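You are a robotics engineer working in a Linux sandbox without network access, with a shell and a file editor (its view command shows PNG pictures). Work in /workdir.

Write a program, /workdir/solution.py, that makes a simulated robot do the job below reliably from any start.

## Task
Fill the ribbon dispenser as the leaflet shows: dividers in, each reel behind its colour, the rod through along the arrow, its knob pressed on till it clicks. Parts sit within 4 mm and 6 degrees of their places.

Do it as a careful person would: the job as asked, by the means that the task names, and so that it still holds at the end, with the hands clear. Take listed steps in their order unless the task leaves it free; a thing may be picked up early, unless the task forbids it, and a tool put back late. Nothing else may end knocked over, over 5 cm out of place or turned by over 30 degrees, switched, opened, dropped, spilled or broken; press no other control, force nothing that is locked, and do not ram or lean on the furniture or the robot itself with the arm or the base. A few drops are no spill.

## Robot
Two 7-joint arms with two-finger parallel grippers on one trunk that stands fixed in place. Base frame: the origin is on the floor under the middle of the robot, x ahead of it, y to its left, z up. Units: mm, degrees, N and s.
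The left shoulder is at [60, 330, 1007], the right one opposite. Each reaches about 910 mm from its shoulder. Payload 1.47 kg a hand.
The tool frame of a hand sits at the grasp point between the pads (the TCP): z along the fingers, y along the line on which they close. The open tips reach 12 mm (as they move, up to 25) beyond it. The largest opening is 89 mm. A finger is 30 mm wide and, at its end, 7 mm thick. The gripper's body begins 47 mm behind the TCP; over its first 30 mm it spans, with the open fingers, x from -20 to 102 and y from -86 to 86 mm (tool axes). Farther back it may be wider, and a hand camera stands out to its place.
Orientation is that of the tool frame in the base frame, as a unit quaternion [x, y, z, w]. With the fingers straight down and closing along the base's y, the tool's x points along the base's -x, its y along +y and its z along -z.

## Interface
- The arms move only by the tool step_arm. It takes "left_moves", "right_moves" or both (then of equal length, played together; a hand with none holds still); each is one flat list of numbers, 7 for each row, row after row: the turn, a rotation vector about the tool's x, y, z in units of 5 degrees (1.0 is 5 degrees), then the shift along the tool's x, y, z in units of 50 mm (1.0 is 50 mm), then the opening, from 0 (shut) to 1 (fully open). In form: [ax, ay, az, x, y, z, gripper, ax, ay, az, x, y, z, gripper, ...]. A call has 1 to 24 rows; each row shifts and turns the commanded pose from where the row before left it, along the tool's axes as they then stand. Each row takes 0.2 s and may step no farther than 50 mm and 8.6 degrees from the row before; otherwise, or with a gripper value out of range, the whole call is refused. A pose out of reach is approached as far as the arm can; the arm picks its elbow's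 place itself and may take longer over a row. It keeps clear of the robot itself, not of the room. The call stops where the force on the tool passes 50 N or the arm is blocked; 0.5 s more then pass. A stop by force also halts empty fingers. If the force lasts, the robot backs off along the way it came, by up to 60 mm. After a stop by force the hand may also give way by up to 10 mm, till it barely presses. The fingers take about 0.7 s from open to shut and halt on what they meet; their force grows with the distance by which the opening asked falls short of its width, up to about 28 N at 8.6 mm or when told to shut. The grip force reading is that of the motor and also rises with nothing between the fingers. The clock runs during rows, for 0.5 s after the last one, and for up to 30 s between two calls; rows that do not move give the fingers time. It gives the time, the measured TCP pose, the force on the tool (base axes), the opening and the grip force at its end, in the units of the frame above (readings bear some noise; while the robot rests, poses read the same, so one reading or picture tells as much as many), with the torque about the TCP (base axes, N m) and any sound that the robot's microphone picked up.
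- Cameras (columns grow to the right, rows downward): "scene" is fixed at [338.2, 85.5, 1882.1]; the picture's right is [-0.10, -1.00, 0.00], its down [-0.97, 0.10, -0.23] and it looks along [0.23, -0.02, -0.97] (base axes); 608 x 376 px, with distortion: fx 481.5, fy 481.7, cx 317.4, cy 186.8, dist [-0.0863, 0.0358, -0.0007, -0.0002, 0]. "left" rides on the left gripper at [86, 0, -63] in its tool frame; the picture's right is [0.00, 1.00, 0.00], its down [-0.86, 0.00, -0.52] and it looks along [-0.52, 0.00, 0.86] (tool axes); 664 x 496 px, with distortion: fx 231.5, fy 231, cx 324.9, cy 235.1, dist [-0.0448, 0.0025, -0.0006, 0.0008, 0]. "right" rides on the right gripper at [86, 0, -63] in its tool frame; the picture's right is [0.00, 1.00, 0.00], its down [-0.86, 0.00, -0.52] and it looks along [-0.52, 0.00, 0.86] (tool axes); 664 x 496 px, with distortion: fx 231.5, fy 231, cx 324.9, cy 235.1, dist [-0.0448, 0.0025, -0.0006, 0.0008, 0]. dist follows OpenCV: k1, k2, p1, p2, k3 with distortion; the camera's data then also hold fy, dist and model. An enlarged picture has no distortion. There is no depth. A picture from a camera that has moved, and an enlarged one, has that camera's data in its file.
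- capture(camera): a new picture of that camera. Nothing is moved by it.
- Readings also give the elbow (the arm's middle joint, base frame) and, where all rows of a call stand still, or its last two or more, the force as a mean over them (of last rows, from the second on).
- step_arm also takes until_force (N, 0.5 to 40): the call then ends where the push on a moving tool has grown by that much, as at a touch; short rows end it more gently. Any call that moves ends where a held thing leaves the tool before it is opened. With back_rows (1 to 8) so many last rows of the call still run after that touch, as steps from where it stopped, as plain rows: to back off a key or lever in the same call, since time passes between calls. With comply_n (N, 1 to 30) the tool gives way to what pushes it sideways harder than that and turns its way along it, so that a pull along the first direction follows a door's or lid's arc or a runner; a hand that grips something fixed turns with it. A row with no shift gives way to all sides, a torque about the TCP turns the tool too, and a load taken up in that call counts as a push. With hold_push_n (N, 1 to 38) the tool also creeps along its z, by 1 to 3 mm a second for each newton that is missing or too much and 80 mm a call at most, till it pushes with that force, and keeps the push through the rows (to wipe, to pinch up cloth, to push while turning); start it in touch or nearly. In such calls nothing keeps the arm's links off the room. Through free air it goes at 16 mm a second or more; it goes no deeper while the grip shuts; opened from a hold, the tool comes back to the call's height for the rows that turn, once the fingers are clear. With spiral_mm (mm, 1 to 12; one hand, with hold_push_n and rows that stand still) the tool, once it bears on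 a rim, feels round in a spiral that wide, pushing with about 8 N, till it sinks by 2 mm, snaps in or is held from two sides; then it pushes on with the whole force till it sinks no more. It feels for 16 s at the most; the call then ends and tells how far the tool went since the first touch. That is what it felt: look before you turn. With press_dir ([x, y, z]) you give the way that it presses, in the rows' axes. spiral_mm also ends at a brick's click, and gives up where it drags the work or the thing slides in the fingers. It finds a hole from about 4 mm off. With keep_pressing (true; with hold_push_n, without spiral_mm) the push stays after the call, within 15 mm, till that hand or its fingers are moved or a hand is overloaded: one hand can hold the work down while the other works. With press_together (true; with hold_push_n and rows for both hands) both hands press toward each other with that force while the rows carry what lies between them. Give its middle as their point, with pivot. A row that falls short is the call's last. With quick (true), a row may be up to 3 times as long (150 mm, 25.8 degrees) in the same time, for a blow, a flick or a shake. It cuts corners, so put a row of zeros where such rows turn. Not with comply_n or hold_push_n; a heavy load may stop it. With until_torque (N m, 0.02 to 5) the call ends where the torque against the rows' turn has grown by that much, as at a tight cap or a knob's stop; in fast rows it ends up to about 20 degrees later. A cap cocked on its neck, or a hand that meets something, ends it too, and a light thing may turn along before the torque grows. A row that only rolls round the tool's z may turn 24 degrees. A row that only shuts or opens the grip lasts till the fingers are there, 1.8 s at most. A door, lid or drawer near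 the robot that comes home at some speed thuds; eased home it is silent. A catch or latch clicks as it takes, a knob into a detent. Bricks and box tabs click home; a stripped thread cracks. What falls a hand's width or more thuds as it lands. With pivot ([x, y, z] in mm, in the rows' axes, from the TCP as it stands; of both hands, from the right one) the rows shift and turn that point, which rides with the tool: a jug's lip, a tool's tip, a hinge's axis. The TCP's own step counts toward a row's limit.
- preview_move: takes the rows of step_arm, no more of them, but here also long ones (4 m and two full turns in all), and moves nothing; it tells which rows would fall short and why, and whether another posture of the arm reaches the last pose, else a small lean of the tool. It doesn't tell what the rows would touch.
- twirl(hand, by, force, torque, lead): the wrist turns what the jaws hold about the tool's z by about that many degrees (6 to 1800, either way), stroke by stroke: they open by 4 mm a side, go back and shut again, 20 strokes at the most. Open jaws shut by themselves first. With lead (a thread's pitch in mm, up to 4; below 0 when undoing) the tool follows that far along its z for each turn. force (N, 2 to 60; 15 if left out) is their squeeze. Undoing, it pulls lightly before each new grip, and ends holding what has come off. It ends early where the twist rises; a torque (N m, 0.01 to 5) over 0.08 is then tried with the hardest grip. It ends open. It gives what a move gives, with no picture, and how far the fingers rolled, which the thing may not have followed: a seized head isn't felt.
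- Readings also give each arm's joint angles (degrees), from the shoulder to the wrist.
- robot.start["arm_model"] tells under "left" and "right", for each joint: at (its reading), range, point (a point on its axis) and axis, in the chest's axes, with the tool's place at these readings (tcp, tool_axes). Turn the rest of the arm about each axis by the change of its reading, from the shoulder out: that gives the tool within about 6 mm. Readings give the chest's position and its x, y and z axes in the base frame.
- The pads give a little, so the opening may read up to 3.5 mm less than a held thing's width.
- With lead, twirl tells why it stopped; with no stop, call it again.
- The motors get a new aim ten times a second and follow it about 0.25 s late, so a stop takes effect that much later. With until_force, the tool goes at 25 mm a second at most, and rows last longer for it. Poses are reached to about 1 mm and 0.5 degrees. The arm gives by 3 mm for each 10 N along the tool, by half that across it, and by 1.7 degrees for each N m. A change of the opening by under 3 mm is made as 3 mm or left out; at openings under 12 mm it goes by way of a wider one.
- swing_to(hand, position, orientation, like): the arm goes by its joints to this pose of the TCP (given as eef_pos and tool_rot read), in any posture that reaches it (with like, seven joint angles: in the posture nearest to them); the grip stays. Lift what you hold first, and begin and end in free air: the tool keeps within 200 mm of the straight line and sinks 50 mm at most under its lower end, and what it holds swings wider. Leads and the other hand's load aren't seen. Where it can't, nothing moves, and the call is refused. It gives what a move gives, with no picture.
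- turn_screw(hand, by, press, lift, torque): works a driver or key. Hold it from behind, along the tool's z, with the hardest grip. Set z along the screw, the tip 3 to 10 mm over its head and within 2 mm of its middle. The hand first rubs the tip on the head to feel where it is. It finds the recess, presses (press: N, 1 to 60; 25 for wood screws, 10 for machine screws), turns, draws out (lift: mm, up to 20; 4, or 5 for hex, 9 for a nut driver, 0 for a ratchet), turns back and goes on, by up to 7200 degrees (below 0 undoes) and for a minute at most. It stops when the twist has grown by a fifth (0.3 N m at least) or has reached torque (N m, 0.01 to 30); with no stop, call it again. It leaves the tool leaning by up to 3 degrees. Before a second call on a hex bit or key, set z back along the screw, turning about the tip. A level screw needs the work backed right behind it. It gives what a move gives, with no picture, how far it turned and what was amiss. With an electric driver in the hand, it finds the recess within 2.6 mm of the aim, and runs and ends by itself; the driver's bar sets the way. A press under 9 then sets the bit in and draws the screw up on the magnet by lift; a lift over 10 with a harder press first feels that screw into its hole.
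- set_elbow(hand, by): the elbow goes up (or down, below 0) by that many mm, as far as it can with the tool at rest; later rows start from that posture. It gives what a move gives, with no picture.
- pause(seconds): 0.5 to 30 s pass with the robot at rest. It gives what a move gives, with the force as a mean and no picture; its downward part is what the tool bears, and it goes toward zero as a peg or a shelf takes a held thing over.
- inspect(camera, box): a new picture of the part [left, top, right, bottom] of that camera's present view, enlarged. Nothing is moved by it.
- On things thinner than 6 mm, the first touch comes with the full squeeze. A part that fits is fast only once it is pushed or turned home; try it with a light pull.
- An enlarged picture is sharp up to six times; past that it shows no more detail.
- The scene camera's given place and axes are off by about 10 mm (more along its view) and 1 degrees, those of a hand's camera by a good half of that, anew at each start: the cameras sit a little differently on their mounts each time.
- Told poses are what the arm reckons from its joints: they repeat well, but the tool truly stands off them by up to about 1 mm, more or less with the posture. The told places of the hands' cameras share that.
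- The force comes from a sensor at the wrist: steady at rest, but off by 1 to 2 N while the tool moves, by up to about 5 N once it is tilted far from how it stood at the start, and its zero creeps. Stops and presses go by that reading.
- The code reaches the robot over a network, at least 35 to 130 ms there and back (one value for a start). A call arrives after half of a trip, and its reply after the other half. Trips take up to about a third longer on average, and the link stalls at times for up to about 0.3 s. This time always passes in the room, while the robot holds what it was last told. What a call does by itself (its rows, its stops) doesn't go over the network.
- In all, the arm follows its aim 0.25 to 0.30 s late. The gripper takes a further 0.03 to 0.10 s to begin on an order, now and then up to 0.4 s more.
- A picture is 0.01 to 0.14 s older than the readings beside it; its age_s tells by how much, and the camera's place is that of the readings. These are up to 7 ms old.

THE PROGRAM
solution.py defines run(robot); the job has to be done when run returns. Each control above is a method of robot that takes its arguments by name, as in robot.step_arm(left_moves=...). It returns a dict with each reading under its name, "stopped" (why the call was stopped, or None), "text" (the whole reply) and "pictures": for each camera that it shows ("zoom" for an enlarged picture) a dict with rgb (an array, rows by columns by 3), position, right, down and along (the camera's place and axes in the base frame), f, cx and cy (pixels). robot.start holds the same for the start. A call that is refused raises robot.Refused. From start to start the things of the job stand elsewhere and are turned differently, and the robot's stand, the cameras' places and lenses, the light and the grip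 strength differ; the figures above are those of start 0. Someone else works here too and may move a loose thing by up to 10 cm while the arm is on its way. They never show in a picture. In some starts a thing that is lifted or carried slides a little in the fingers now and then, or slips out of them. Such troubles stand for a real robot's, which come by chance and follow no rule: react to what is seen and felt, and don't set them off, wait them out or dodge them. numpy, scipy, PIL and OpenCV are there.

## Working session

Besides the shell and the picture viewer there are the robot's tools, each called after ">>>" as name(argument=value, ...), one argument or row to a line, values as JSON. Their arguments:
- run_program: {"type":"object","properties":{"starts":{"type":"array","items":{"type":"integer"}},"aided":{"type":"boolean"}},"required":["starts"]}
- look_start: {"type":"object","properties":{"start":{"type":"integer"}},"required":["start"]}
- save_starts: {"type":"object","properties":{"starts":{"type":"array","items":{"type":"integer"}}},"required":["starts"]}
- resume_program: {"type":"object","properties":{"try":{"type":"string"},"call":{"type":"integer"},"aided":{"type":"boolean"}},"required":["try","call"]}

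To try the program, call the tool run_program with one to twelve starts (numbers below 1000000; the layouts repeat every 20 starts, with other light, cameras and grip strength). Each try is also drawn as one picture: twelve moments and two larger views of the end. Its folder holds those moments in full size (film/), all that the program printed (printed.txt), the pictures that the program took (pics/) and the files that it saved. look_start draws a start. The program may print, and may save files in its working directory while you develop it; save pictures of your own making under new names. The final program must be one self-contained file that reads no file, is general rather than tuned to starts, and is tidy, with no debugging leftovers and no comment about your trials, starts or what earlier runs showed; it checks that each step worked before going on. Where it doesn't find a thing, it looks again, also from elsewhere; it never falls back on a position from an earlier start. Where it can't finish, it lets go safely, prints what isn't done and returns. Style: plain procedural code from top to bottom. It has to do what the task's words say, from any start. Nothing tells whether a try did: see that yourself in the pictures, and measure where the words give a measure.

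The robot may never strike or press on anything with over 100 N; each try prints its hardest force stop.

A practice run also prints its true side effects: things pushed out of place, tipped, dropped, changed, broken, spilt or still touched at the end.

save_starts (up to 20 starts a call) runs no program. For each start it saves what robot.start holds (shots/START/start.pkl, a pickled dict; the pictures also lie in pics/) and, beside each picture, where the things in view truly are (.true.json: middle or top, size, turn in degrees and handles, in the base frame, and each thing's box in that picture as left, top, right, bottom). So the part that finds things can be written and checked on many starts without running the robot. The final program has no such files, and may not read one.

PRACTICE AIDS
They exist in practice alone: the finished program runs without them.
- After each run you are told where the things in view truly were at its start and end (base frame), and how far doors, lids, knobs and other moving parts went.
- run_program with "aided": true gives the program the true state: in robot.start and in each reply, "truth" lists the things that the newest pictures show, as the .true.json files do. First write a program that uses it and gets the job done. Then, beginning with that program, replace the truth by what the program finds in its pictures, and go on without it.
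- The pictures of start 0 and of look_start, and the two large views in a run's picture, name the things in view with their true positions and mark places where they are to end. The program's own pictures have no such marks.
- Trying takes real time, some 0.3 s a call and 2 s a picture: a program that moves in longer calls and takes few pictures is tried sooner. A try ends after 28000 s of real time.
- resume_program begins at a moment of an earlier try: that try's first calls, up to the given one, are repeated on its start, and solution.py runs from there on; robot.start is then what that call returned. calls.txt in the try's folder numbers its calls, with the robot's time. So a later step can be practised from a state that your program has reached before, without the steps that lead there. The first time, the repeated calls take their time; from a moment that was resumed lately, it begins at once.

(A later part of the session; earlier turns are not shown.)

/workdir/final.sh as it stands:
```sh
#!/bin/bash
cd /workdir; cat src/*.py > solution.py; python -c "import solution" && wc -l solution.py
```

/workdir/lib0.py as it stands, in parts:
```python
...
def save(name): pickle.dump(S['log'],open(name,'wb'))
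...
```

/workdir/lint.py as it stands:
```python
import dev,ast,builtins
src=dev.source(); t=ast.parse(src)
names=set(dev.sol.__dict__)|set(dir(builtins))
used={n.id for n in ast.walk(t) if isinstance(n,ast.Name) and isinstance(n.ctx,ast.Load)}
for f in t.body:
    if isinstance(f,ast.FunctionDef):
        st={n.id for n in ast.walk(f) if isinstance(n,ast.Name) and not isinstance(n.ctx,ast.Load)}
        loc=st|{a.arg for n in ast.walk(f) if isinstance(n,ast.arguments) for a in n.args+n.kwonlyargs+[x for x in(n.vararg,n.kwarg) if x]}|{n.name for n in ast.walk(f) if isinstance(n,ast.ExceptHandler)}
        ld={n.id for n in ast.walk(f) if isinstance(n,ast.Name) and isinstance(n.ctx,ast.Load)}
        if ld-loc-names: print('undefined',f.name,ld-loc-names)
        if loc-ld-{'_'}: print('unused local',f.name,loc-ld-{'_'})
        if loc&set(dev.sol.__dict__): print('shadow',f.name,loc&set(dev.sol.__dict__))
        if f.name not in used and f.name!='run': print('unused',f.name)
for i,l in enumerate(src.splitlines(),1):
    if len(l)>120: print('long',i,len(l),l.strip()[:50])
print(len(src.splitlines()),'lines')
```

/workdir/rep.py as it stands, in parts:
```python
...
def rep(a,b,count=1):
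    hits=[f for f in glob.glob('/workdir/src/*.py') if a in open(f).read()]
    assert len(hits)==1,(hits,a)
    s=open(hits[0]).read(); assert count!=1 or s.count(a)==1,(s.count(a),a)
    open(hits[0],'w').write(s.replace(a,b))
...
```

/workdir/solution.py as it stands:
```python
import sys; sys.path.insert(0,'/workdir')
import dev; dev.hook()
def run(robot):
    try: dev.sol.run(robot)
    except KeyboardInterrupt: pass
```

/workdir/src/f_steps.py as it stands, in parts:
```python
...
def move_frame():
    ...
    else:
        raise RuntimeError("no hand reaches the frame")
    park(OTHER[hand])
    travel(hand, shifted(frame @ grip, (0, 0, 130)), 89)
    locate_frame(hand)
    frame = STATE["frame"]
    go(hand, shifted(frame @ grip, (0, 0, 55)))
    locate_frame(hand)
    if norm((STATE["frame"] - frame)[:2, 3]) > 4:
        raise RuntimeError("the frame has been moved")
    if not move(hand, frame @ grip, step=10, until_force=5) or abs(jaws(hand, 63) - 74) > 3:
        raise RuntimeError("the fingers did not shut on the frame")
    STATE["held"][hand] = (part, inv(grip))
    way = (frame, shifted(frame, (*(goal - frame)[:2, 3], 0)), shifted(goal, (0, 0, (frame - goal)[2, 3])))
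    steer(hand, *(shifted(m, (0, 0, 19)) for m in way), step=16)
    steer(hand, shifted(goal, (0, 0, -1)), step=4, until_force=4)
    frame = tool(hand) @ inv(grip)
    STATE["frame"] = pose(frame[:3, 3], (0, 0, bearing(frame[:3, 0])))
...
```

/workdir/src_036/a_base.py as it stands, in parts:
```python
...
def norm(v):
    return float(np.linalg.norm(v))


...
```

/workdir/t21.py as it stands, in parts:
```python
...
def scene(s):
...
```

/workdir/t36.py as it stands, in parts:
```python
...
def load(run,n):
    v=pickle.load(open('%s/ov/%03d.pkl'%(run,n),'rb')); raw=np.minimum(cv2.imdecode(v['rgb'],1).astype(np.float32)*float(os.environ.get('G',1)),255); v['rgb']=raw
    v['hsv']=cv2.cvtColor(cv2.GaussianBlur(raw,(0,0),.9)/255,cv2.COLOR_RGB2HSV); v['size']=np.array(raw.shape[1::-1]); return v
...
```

```bash
cd /workdir; grep -E 'locate_frame:move_frame|>> move_frame|PRINT|TRUE.*frame' runs/037_start214/log.txt | cut -c1-230; cat src/b_fit.py
```

```text
   TRUE 5 dispenser frame [638.0, -15.0, 768.0] -175.0 0 new
>> move_frame
 fit11 locate_frame:move_frame FRAME pics [76] q0.87 [638.7 -15.6 775.9|0.1 0.1 -175.3] moved [0.33 0.66 -0.14|0.01 0.06 -0.11] vs truth [ 0.7 -0.6 -0.1] yaw -175.0 tilt 0
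 fit12 locate_frame:move_frame FRAME pics [78] q0.82 [647.1 -14.9 775.8|0.1 0.0 -175.3] moved [-8.47 -0.03 -0.10|-0.00 -0.00 -0.03] vs truth [ 9.2  0.1 -0.2] yaw -175.0 tilt 0
PRINT Trouble: the frame has been moved.
>> move_frame
 fit15 locate_frame:move_frame FRAME pics [100] q0.90 [638.6 -15.5 775.8|0.0 0.1 -175.3] moved [0.72 0.76 -0.05|0.00 0.05 0.01] vs truth [ 0.6 -0.5 -0.2] yaw -175.0 tilt 0
 fit16 locate_frame:move_frame FRAME pics [102] q0.81 [647.3 -15.0 775.9|-0.0 0.1 -175.3] moved [-8.75 0.28 0.03|-0.00 0.03 -0.07] vs truth [ 9.3 -0.  -0.1] yaw -175.0 tilt 0
PRINT Trouble: the frame has been moved.
>> move_frame
 fit19 locate_frame:move_frame FRAME pics [124] q0.85 [638.4 -15.3 775.9|0.0 0.0 -175.2] moved [1.04 0.59 -0.32|0.00 0.05 -0.03] vs truth [ 0.4 -0.3 -0.1] yaw -175.0 tilt 0
 fit20 locate_frame:move_frame FRAME pics [126] q0.84 [647.5 -15.0 775.8|0.0 0.0 -175.2] moved [-9.01 0.46 -0.13|-0.00 -0.01 0.01] vs truth [ 9.5  0.  -0.2] yaw -175.0 tilt 0
PRINT Trouble: the frame has been moved.
>> move_frame
 fit23 locate_frame:move_frame FRAME pics [148] q0.90 [638.8 -15.5 775.8|0.0 0.1 -175.3] moved [0.91 0.66 -0.67|0.01 0.07 -0.06] vs truth [ 0.8 -0.5 -0.2] yaw -175.0 tilt 0
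 fit24 locate_frame:move_frame FRAME pics [150] q0.86 [648.1 -14.7 775.9|0.0 0.0 -175.4] moved [-9.37 0.01 0.07|-0.00 -0.03 -0.08] vs truth [10.1  0.3 -0.1] yaw -175.0 tilt 0
PRINT Trouble: the frame has been moved.
>> move_frame
 fit27 locate_frame:move_frame FRAME pics [172] q0.85 [638.4 -15.4 775.8|0.0 0.1 -175.3] moved [0.72 0.82 0.24|0.00 0.05 -0.13] vs truth [ 0.4 -0.4 -0.2] yaw -175.0 tilt 0
 fit28 locate_frame:move_frame FRAME pics [174] q0.86 [647.7 -14.9 775.9|-0.0 0.1 -175.3] moved [-9.29 0.23 0.14|-0.01 0.01 0.01] vs truth [ 9.7  0.1 -0.1] yaw -175.0 tilt 0
PRINT Trouble: the frame has been moved.
PRINT Trouble: the frame does not stay in its place.
>> move_frame
 fit31 locate_frame:move_frame FRAME pics [198] q0.86 [638.6 -15.4 775.8|0.0 0.1 -175.2] moved [1.00 0.83 0.12|0.00 0.06 -0.06] vs truth [ 0.6 -0.4 -0.2] yaw -175.0 tilt 0
 fit32 locate_frame:move_frame FRAME pics [200] q0.83 [647.6 -14.8 775.9|-0.0 0.1 -175.3] moved [-8.99 0.17 0.02|-0.01 0.01 -0.02] vs truth [ 9.6  0.2 -0.1] yaw -175.0 tilt 0
PRINT Trouble: the frame has been moved.
>> move_frame
 fit35 locate_frame:move_frame FRAME pics [222] q0.84 [639.0 -15.3 775.7|0.0 0.1 -175.3] moved [0.45 0.88 0.06|0.00 0.07 -0.03] vs truth [ 1.  -0.3 -0.3] yaw -175.0 tilt 0
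 fit36 locate_frame:move_frame FRAME pics [224] q0.87 [647.8 -14.8 776.0|-0.0 0.1 -175.2] moved [-8.81 0.17 0.20|-0.00 -0.00 0.10] vs truth [ 9.8  0.2 -0. ] yaw -175.0 tilt 0
PRINT Trouble: the frame has been moved.
>> move_frame
 fit39 locate_frame:move_frame FRAME pics [246] q0.89 [638.6 -15.7 775.7|0.0 0.1 -175.3] moved [0.76 1.08 -0.30|0.01 0.07 -0.08] vs truth [ 0.6 -0.7 -0.3] yaw -175.0 tilt 0
 fit40 locate_frame:move_frame FRAME pics [248] q0.79 [638.3 -15.7 775.9|0.0 0.1 -175.4] moved [0.26 -0.06 0.14|0.00 0.03 -0.08] vs truth [ 0.4 -0.7 -0.1] yaw -175.0 tilt 0
   TRUE 260 dispenser frame [590.0, 21.0, 768.0] -90.0 0 was [638. -15. 768.]


# ---------------------------------------------------------------- fitting shapes to pictures

COARSE = (5, 3, 2, 1.3, 0.8, 0.5, 0.3, 0.25)
FINE = (0.8, 0.5, 0.3, 0.25, 0.2)


def project(view, points):
    local = apply(inv(view["camera"]), points)
    return local[..., :2] / np.maximum(local[..., 2:], 1.0) * view["f"] + view["centre"]


def on_level(view, pixels, height):
    """Where the rays through these pixels meet a level plane."""
    flat = (np.asarray(pixels, float) - view["centre"]) / view["f"]
    rays = np.concatenate([flat, np.ones_like(flat[..., :1])], -1) @ view["camera"][:3, :3].T
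    eye = view["camera"][:3, 3]
    return eye + rays * (height - eye[2]) / np.minimum(rays[..., 2:], -0.05)


def sample(image, pixels):
    pixels = pixels.astype(np.float32)
    return cv2.remap(image, pixels[..., 0], pixels[..., 1], cv2.INTER_LINEAR, borderMode=cv2.BORDER_REPLICATE)


def tint(view, colour):
    """How surely each pixel has that colour, from 0 to 1. Brown is yellower in the shade or amid the green mat,
    and pale wood in glare; orange is more vivid than brown. Against the frame, whose shade is brown too, the darker
    and redder counts more."""
    if colour not in view["tints"]:
        hue, saturation, value = cv2.split(view["hsv"])
        if colour == "black":
            sure = (0.36 - value) / 0.12
        elif colour == "finger":
            sure = (1.3 * np.percentile(value, 8) + 0.18 - value) / 0.12
        elif colour == "frame":
            sure = np.maximum(tint(view, "wood"), 0.7 * (1 - tint(view, "mat")) * (1 - tint(view, "black")))
        else:
            middle, width, least, most = COLOURS[colour]
            vivid = (saturation + 0.4 * value - 0.82) / 0.06
            limits = [(saturation - least) / 0.06, (most - saturation) / 0.06] + [vivid] * (colour == "orange")
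            if colour == "brown":
                limits += [3 - vivid, np.where(view["over frame"], (29 - hue + 8 * saturation - 12 * value) / 9, 1)]
                amid = cv2.blur(tint(view, "mat"), (int(view["f"] / 4),) * 2) * np.clip(5.5 - 10 * value, 0, 1)
                shade = np.maximum(100 * (0.33 - value), np.where(view["over frame"], 5, 28 * amid))
                hue = np.clip(middle, hue - shade, hue)
            elif colour in ("wood", "timber"):
                hue = np.clip(middle, hue - 130 * np.maximum(value - 0.8, 0), hue)
            sure = np.min([(width - abs(wrap(hue - middle))) / 3, *limits], axis=0) + 0.5
        view["tints"][colour] = np.clip(sure, 0, 1).astype(np.float32)
    return view["tints"][colour]


def seen_edges(view, shape, at, others):
    """The shape's edge points in view, their pixels, outward normals there, and which lie on its outline."""
    eye = apply(inv(at), view["camera"][:3, 3])
    edges = shape["edges"]
    sight = unit(eye - edges[:, :3])
    front1, front2 = (edges[:, 6:9] * sight).sum(1), (edges[:, 9:] * sight).sum(1)
    sharp = (edges[:, 6:9] * edges[:, 9:]).sum(1) < 0.9
    pixels = project(view, apply(at, edges[:, :3]))
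    height, width = view["rgb"].shape[:2]
    keep = ((front1 * front2 <= 0) | (sharp & (front1 > 0))) & (abs((edges[:, 3:6] * sight).sum(1)) < 0.97)
    keep &= (pixels > 4).all(1) & (pixels < (width - 5, height - 5)).all(1)
    keep[keep] = ~blocked(shape, edges[keep, :3], eye)
    for other, where in others:
        into = inv(where) @ at
        keep[keep] = ~blocked(other, apply(into, edges[keep, :3]), apply(into, eye))
    edges, sight, pixels = edges[keep], sight[keep], pixels[keep]
    out = unit(np.cross(edges[:, 3:6], sight))
    out *= np.where((out * (edges[:, 6:9] + edges[:, 9:])).sum(1) < 0, -1, 1)[:, None]
    outline = ~blocked(shape, eye + 3 * (edges[:, :3] + 0.4 * out - eye), eye)
    normals = unit(project(view, apply(at, edges[:, :3] + 0.1 * edges[:, 3:6])) - pixels)[:, ::-1] * (1, -1)
    away = project(view, apply(at, edges[:, :3] + 0.1 * out)) - pixels
    return edges[:, :3], pixels, normals * np.where((normals * away).sum(1) < 0, -1, 1)[:, None], outline


def match_edges(view, shape, at, colour, spread, others):
    """For each edge point, how many pixels off the picture shows that edge, and how clearly."""
    points, pixels, normals, outline = seen_edges(view, shape, at, others)
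    keep = outline | (spread < 1.1)
    if keep.sum() < 4:
        return None
    points, pixels, normals, outline = points[keep], pixels[keep], normals[keep], outline[keep]
    zoom = view["f"] / np.median(np.linalg.norm(apply(at, points) - view["camera"][:3, 3], axis=1))
    width = max(spread * zoom, 1.0)
    steps = np.arange(-int(2.5 * width) - 5, int(2.5 * width) + 6)
    line = pixels[:, None] + normals[:, None] * steps[:, None]
    along = (normals[:, ::-1] * (1, -1))[:, None]
    rgb = sum(sample(view["rgb"], line + k * along) for k in (-1.5, 0, 1.5)) / 3
    slope = np.linalg.norm(rgb[:, 4:-2] - rgb[:, 2:-4], axis=2)
    sharp = slope / (slope + 0.06 * (rgb[:, 3:-3].mean(2) + 30))
    own, mat = sample(tint(view, colour), line), sample(tint(view, "mat"), line)
    contrast = np.maximum(own[:, :-6] - own[:, 6:], 0.6 * (mat[:, 6:] - mat[:, :-6]) * (colour != "frame"))
    if colour == "brown":
        light = rgb.sum(2) + 1
        contrast = np.maximum(contrast, own[:, :-6] * np.minimum(3 - 3 * light[:, :-6] / light[:, 6:], 0.7))
    clear = sharp * np.where(outline[:, None], 0.15 + np.clip(contrast, 0, 0.85), 0.6)
    clear[:, 1:-1] *= (slope[:, 1:-1] >= slope[:, 2:]) & (slope[:, 1:-1] > slope[:, :-2])
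    best = 1 + (clear * np.exp(-0.5 * (steps[3:-3] / width) ** 2))[:, 1:-1].argmax(1)
    rows = np.arange(len(points))
    a, b, c = (slope[rows, best + k] for k in (-1, 0, 1))
    offset = steps[3:-3][best] + np.clip(0.5 * (a - c) / np.minimum(a - 2 * b + c, -1e-6), -0.5, 0.5)
    return {"points": points, "pixels": pixels, "normals": normals, "outline": outline, "offset": offset,
            "clear": clear[rows, best], "sharp": sharp[rows, best] * (clear[rows, best] > 0),
            "width": np.full(len(rows), width), "zoom": np.full(len(rows), zoom)}


def fit(sights, at, freedom, colour, spreads, others=()):
    """Refine a pose from (view, shape) pairs. Freedom is the doubt in its own x, y, z, then in the turns about them.
    Gives the pose and the share of its outline that the pictures bear out."""
    freedom = np.maximum(np.array(freedom, float), 1e-4)
    x = np.zeros(6)
    for spread in spreads:
        now = at @ pose(x[:3], x[3:])
        nudged = [at @ pose(y[:3], y[3:]) for y in x + 0.01 * np.eye(6)]
        found = []
        for view, shape in sights:
            m = match_edges(view, shape, now, colour, spread, [*others, *view["hidden by"]])
            if m:
                m["rate"] = np.stack([((project(view, apply(n, m["points"])) - m["pixels"]) * m["normals"]).sum(1)
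                                      for n in nudged], 1) / 0.01
                found.append(m)
        if not found:
            return now, 0.0
        m = {key: np.concatenate([f[key] for f in found]) for key in found[0]}
        step = np.zeros(6)
        for cut in (2.5, 1.5, 1.0, 0.8, 0.8, 0.8):
            miss = m["offset"] - m["rate"] @ step
            weight = m["clear"] ** 2 / (1 + (miss / (cut * m["width"])) ** 2) ** 2 / m["width"] ** 2
            normal = m["rate"].T @ (m["rate"] * weight[:, None]) + np.diag(freedom ** -2)
            step = np.linalg.solve(normal, m["rate"].T @ (weight * m["offset"]) - x / freedom ** 2)
        x += step
    good = (m["clear"] > 0.25) & (abs(miss) < np.maximum(0.6 * m["zoom"], 1.2))
    return at @ pose(x[:3], x[3:]), float(good[m["outline"]].sum() / max(m["outline"].sum(), 8))


def best_fit(sights, tries, freedom, colour, others=()):
    """The best fit from several guesses; a later guess has to be clearly better."""
    fits = [fit(sights, guess, freedom, colour, COARSE, others) for guess in tries]
    return next(f for f in fits if f[1] >= max(share for _, share in fits) - 0.04)


def silhouette(view, shape, at, corner, size):
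    mask = np.zeros(size[::-1], np.uint8)
    for corners in shape["corners"]:
        outline = cv2.convexHull(np.int32(16 * (project(view, apply(at, corners)) - corner)))
        cv2.fillConvexPoly(mask, outline, 1, shift=4)
    return mask


def rummage(views, shape, colour, around, others):
    """Search at random about a place for poses whose silhouettes cover much of the colour and little else.
    Many groups of poses improve side by side. Gives the best of each, best first."""
    chance = np.random.default_rng(0)
    hull = ConvexHull(np.vstack(shape["corners"]))
    faces = hull.points[hull.simplices]
    areas = np.linalg.norm(np.cross(faces[:, 1] - faces[:, 0], faces[:, 2] - faces[:, 0]), axis=1)
    drawn = np.searchsorted(np.cumsum(areas), (np.arange(240) + 0.5) / 240 * areas.sum())
    points, normals = np.einsum("pk,pkj->pj", chance.dirichlet((1, 1, 1), 240), faces[drawn]), hull.equations[drawn, :3]
    images = [tint(view, colour) - 0.8 * cv2.blur(tint(view, colour), (121, 121)) - 0.2 for view in views]
    for (view, image), (other, at) in product(zip(views, images), others):
        image[silhouette(view, other, at, 0, view["size"]) > 0] *= other is FRAME
    groups, each = 48, 40
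    turns, places = np.tile(np.eye(3), (groups, 1, 1)), np.tile(around, (groups, 1))
    for size in (12, 6, 5, 4, 3, 3, 2, 2, 1.5, 1.5, 1, 1):
        steps = chance.normal(0, size, (groups * each, 6)) * (np.arange(groups * each) % each > 0)[:, None]
        turns = Rotation.from_rotvec(steps[:, 3:] * (0.05 if size < 12 else 1)).as_matrix() @ turns.repeat(each, 0)
        places = places.repeat(each, 0) + steps[:, :3]
        world = points @ turns.transpose(0, 2, 1) + places[:, None]
        scores = -np.clip(STATE["table"] - 1 - world[..., 2], 0, 3).sum(1)
        for view, image in zip(views, images):
            facing = np.einsum("nj,njk->nk", unit(view["camera"][:3, 3] - places), turns) @ normals.T
            scores += (np.maximum(facing, 0) * sample(image, project(view, world))).sum(1)
        best = scores.reshape(groups, each).argmax(1) + np.arange(groups) * each
        turns, places, scores = turns[best], places[best], scores[best]
    return [pose(places[k], turn_of(turns[k])) for k in np.argsort(-scores)]


def likeness(view, image, shape, at, reach):
    """Slide the shape level, by up to reach pixels, to where its silhouette best covers the image's bright part."""
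    pixels = project(view, apply(at, np.vstack(shape["corners"])))
    corner = pixels.min(0).astype(int) - 4
    size = np.minimum(pixels.max(0).astype(int) + 6 - corner, 500)
    inner = silhouette(view, shape, at, corner, size)
    ring = cv2.dilate(inner, np.ones((7, 7), np.uint8)) - inner
    window = cv2.warpAffine(image, np.float32(np.c_[np.eye(2), reach - corner]), tuple(size + 2 * reach))
    pattern = np.float32(inner / max(inner.sum(), 1) - ring / max(ring.sum(), 1))
    _, score, _, place = cv2.minMaxLoc(cv2.matchTemplate(window, pattern, cv2.TM_CCORR))
    origin = project(view, at[:3, 3]) + place - reach
    return score, pose(on_level(view, origin, at[2, 3]) - at[:3, 3]) @ at
```

```bash
cd /workdir; python - <<'E'
from rep import *
rep('''    if norm((STATE["frame"] - frame)[:2, 3]) > 4:
        raise RuntimeError("the frame has been moved")''','''    if (abs(inv(frame) @ STATE["frame"])[:2, 3] > (20, 4)).any():
        raise RuntimeError("the frame has been moved")''')
E
sed -n 138,260p src/f_steps.py; ls runs/036_start218/film; ls runs/036_start218/pics | tail -12
```

```text
def insert_reel(part):
    """The right hand sets it between the dividers, where the fingers have only a little room."""
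    fetch(part)
    carry("right", STATE["frame"] @ part["seat"])
    at, share = fit_frame([look("right", FRAME, STATE["frame"])])
    if share < 0.45 or abs((inv(STATE["frame"]) @ at)[1, 3]) > 3:
        raise RuntimeError("the frame is not where it was")
    seat = STATE["frame"] @ part["seat"]
    for height in (50, 34):
        go("right", seat @ pose((0, 0, height)) @ part["grip"], step=8, until_force=4)
    regard("right")
    slid = (part["grip"] @ STATE["held"]["right"][1])[:3, 3]
    for x in slid[0] - np.clip(slid[0], -1, 1) + np.array([0, 1, -1, 2, -2]):
        steer("right", seat @ pose((x, 0, 32)), step=5, rest=1, until_force=8)
        steer("right", seat @ pose((x, 0, -1)), step=4, until_force=3)
        if (inv(seat) @ tool("right") @ STATE["held"]["right"][1])[2, 3] < 5:
            return release("right", 11)
    raise RuntimeError(f"the {part['name']} does not go down between the dividers")


def rod_line(depth):
    """The rod's pose with its tip so far into the frame."""
    return STATE["frame"] @ pose((depth - HALF - ROD_LENGTH, 0, 0))


def clear_line(knob):
    """Lay the knob aside if it lies where the rod and the hand on it have to pass."""
    for _ in range(3):
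        at = find(knob)
        x, y, _ = apply(inv(STATE["frame"]), at[:3, 3])
        if abs(y) > 42 or not -HALF - ROD_LENGTH - 80 < x < 0:
            return
        pick(knob, at, passing_grips(knob, face_hole(knob, at)))
    raise RuntimeError("the knob stays in the rod's way")


def start_rod(part):
    """The left hand threads the rod most of the way; the right one watches its tip, then that the frame stays put."""
    fetch(part)
    carry("left", rod_line(-25))
    for heights in ((35, 0), (0,), (0,), (0,)):
        for height in heights:
            if not steer("left", shifted(rod_line(-25), (0, 0, height)), step=8, until_force=3):
                raise RuntimeError("the rod met something before the frame")
            views, tip = [], apply(rod_line(-25), (ROD_LENGTH, 0, height))
            for heading, slope in ((65, 15), (50, 45)):
                places = [viewpoint(tip, heading + turn, slope, 240) for turn in (0, 6, 12, 18)]
                travel("right", max(places, key=lambda m: reaches("right", m)), 89)
                views += witness("right", REEL, pose(tip))
            regard("left", views)
        travel("right", viewpoint(STATE["frame"][:3, 3], 90, 35, 290, 18))
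        line, first = rod_line(0), watch_frame(STATE["frame"])
        seen, offset = first, STATE["frame"] @ inv(first)
        steer("left", line @ pose((-6, 0, 0)), step=8)
        for depth in (12, 50, 90, 130, 170, 205):
            there = steer("left", line @ pose((depth, 0, 0)), step=8, until_force=5)
            before, seen = seen, watch_frame(seen)
            if not there or norm((seen - before)[:3, 3]) > 7:
                break
        STATE["frame"] = offset @ seen
        if (inv(rod_line(0)) @ tool("left") @ STATE["held"]["left"][1])[0, 3] > 150:
            STATE["threaded"] = True
            return release("left", 16)
        steer("left", rod_line(-25), step=10)
        STATE["frame"] = offset @ watch_frame(seen)
    raise RuntimeError("the rod does not go through")


def watch_frame(before):
    """The frame as the right camera sees it now; the rod may have pushed or pulled it along."""
    _, at, share = sight_frame("right", before, 40)
    return at if share > 0.5 else before


def behind_head(depth):
    """The tool pose at which the shut left fingers just touch the rod's head."""
    return rod_line(depth) @ grasp((-18 - 15, 0, -9), 180, 0, 0)


def insert_rod(part):
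    """Thread the rod, then push it home with shut fingers, so that it finds the last hole by itself."""
    if not STATE["threaded"]:
        clear_line(part["knob"])
        start_rod(part)
        overview("left")
    travel("left", shifted(behind_head(135), (0, 0, 50)), 0)
    go("left", behind_head(135), step=10, until_force=4)
    move("left", behind_head(ROD_LENGTH + 0.5), step=8, until_force=6)
    move("left", shifted(aim("left"), (0, 10, 0)), shifted(aim("left"), (0, 10, 70)), step=15)


def press_knob(part):
    """The right hand presses the knob on till it snaps, against the left one behind the rod's head."""
    fetch(part)
    carry("right", STATE["frame"] @ part["seat"] @ pose((24, 0, 0)))
    travel("left", shifted(behind_head(ROD_LENGTH - 8), (0, 0, 50)), 0)
    go("left", behind_head(ROD_LENGTH - 8), step=8, until_force=4)
    go("left", behind_head(ROD_LENGTH), step=8)
    steer("right", STATE["frame"] @ part["seat"] @ pose((24, 0, 0)), step=8, until_force=3)
    for _ in range(3):
        locate_frame("right")
        regard("right")
        seat, STATE["heard"] = STATE["frame"] @ part["seat"], ""
        idle = reading("right", "ft_force")[1]
        steer("right", seat @ pose((18, 0, 0)), step=5, rest=1)
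        for gap in range(3, -30, -3):
            steer("right", seat @ pose((gap, 0, 0)), step=2, until_force=25)
            if "snap" in STATE["heard"] or abs(reading("right", "ft_force")[1] - idle) > 26:
                break
        if "snap" in STATE["heard"]:
            part["home"] = True
            move("left", behind_head(ROD_LENGTH - 25), step=4)
            travelled = (inv(seat) @ tool("right") @ STATE["held"]["right"][1])[0, 3]
            STATE["frame"] = STATE["frame"] @ pose((travelled, 0, 0))
            return release("right", 16)
        steer("right", seat @ pose((24, 0, 0)), step=5)
        steer("right", seat @ pose((24, 0, 0)))
    raise RuntimeError("the knob does not click")
00_0s.png
01_37s.png
02_74s.png
03_111s.png
04_157s.png
05_221s.png
06_308s.png
07_426s.png
08_586s.png
09_688s.png
10_806s.png
11_921s.png
558_zoom.json
558_zoom.png
563_zoom.json
563_zoom.png
569_zoom.json
569_zoom.png
581_zoom.json
581_zoom.png
582_zoom.json
582_zoom.png
599_zoom.json
599_zoom.png
```

View /workdir/runs/036_start218/film.png

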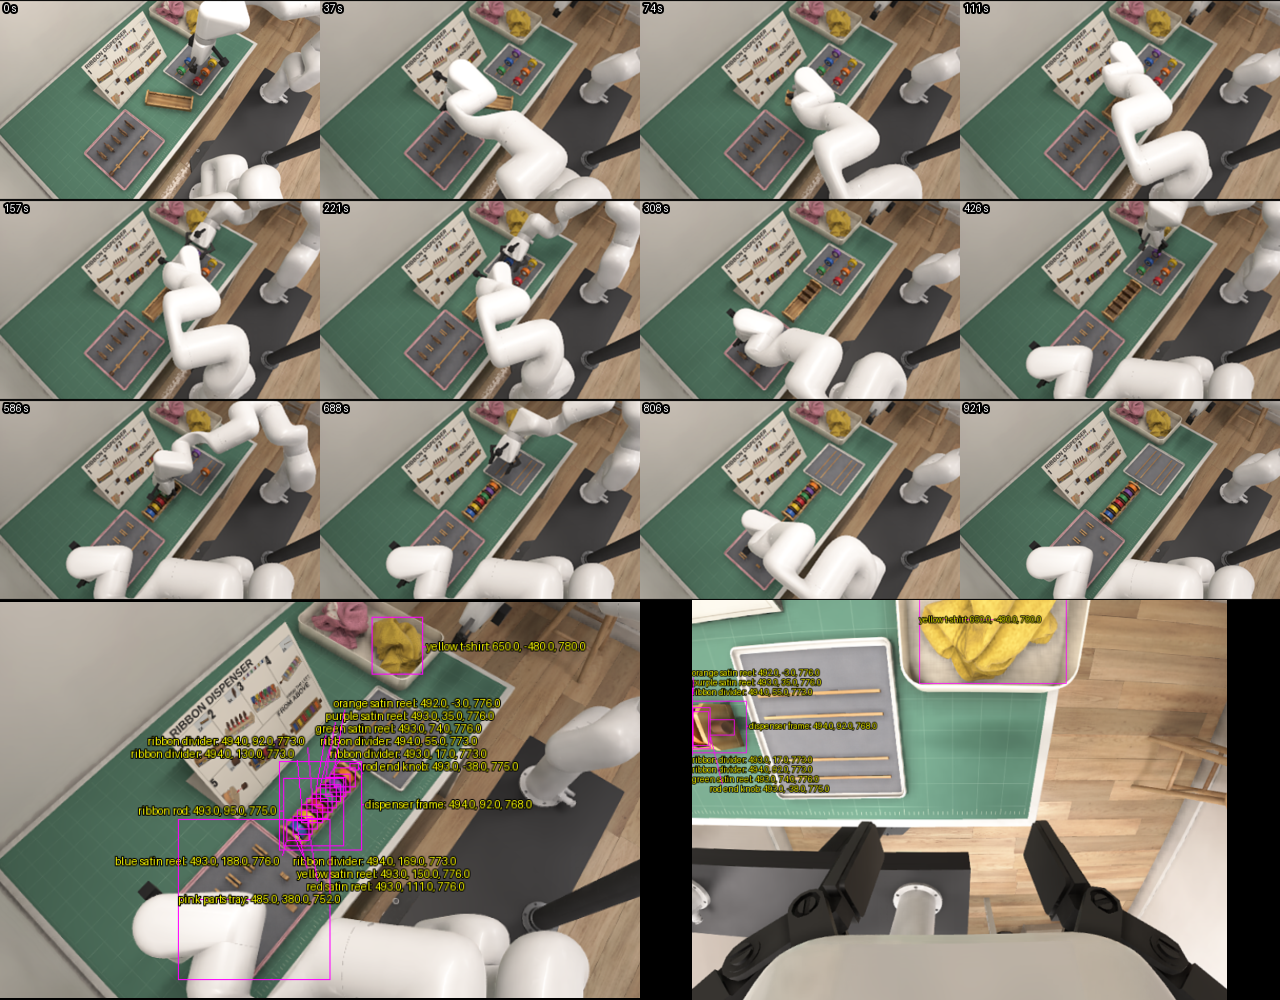

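```bash
cd /workdir; python - <<'E'
from PIL import Image
for n in (582,599):
    im=Image.open('runs/036_start218/pics/%d_zoom.png'%n); print(im.size)
E
cat res.py; grep -i -n -E "snap|click" runs/036_start218/calls.txt | head; tail -5 runs/036_start218/calls.txt | cut -c1-200
```

```text
(664, 498)
(664, 498)
"""summary of a run from the logs"""
import sys,glob,re
for d in sorted(glob.glob('/workdir/runs/%03d_*'%int(sys.argv[1])),key=lambda d:int(d.split('start')[1])):
    L=open(d+'/log.txt').read()
    print(d.split('_')[1],open(d+'/calls.txt').read().splitlines()[-1].split()[:2],re.findall(r'PRINT (.*)',L))
541 913.5 s swing_to
542 915.3 s step_arm
543 915.4 s inspect
544 919.1 s swing_to
545 920.5 s step_arm
```

View /workdir/runs/036_start218/pics/599_zoom.png

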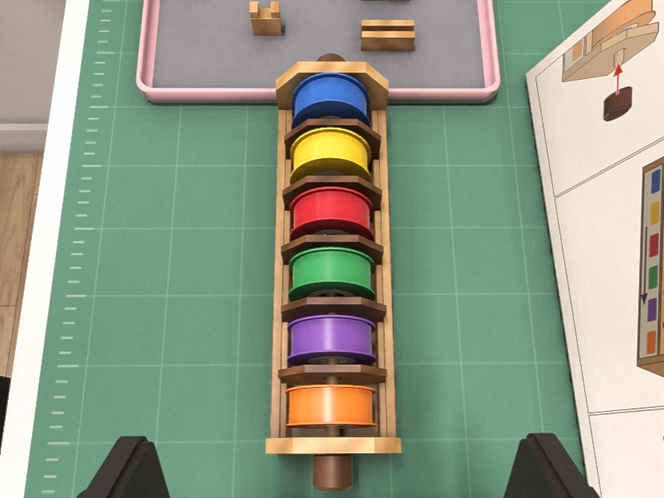

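```bash
cd /workdir; python - <<'E'
from PIL import Image
im=Image.open('runs/036_start218/pics/599_zoom.png').crop((260,410,410,498)).resize((900,528),Image.BICUBIC); im.save('my/k218.png')
E
python - <<'E'
import json,glob
for f in sorted(glob.glob('/workdir/shots/0/pics/*scene.true.json'))[:1]:
    for t in json.load(open(f)) if isinstance(json.load(open(f)),list) else json.load(open(f)).get('things',[]):
        if 'knob' in t['name'] or 'rod' in t['name']: print(t)
E
```

```text
{'name': 'ribbon rod', 'centre': [594.0, 330.0, 763.0], 'size': [22.0, 22.0, 273.0], 'yaw': 0.0, 'tilt': 90, 'foot_top_z': [749.0, 776.0], 'box': [147, 208, 262, 226]}
{'name': 'rod end knob', 'centre': [535.0, 290.0, 762.0], 'size': [22.0, 22.0, 19.0], 'yaw': -82.0, 'tilt': 90, 'foot_top_z': [751.0, 773.0], 'box': [218, 234, 228, 244]}
```

View /workdir/my/k218.png

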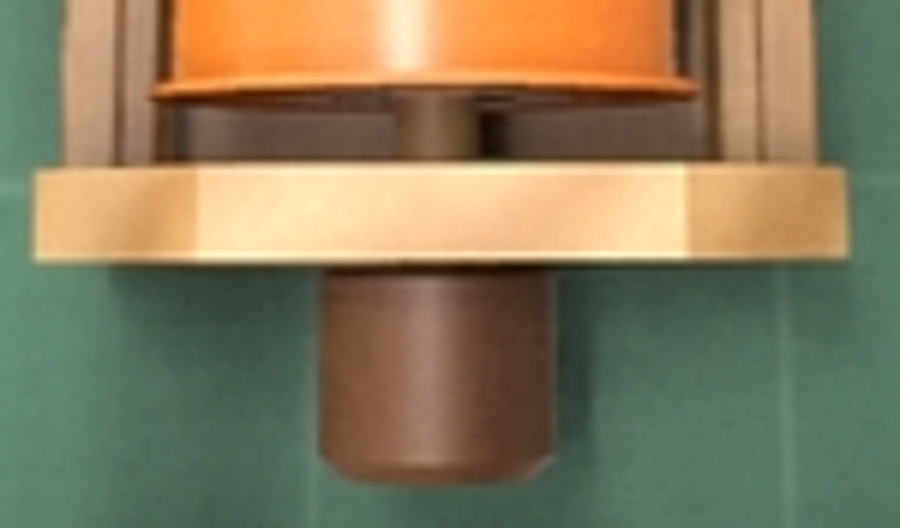

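```bash
cd /workdir; rm -f inject.json; ./final.sh; python lint.py 2>&1 | tail -5; cp solution.py final_038.py; rm -rf src_038; cp -r src src_038; diff final_036.py solution.py
```

```text
1640 solution.py
1640 lines
1370c1370
<     if norm((STATE["frame"] - frame)[:2, 3]) > 4:
---
>     if (abs(inv(frame) @ STATE["frame"])[:2, 3] > (20, 4)).any():
```

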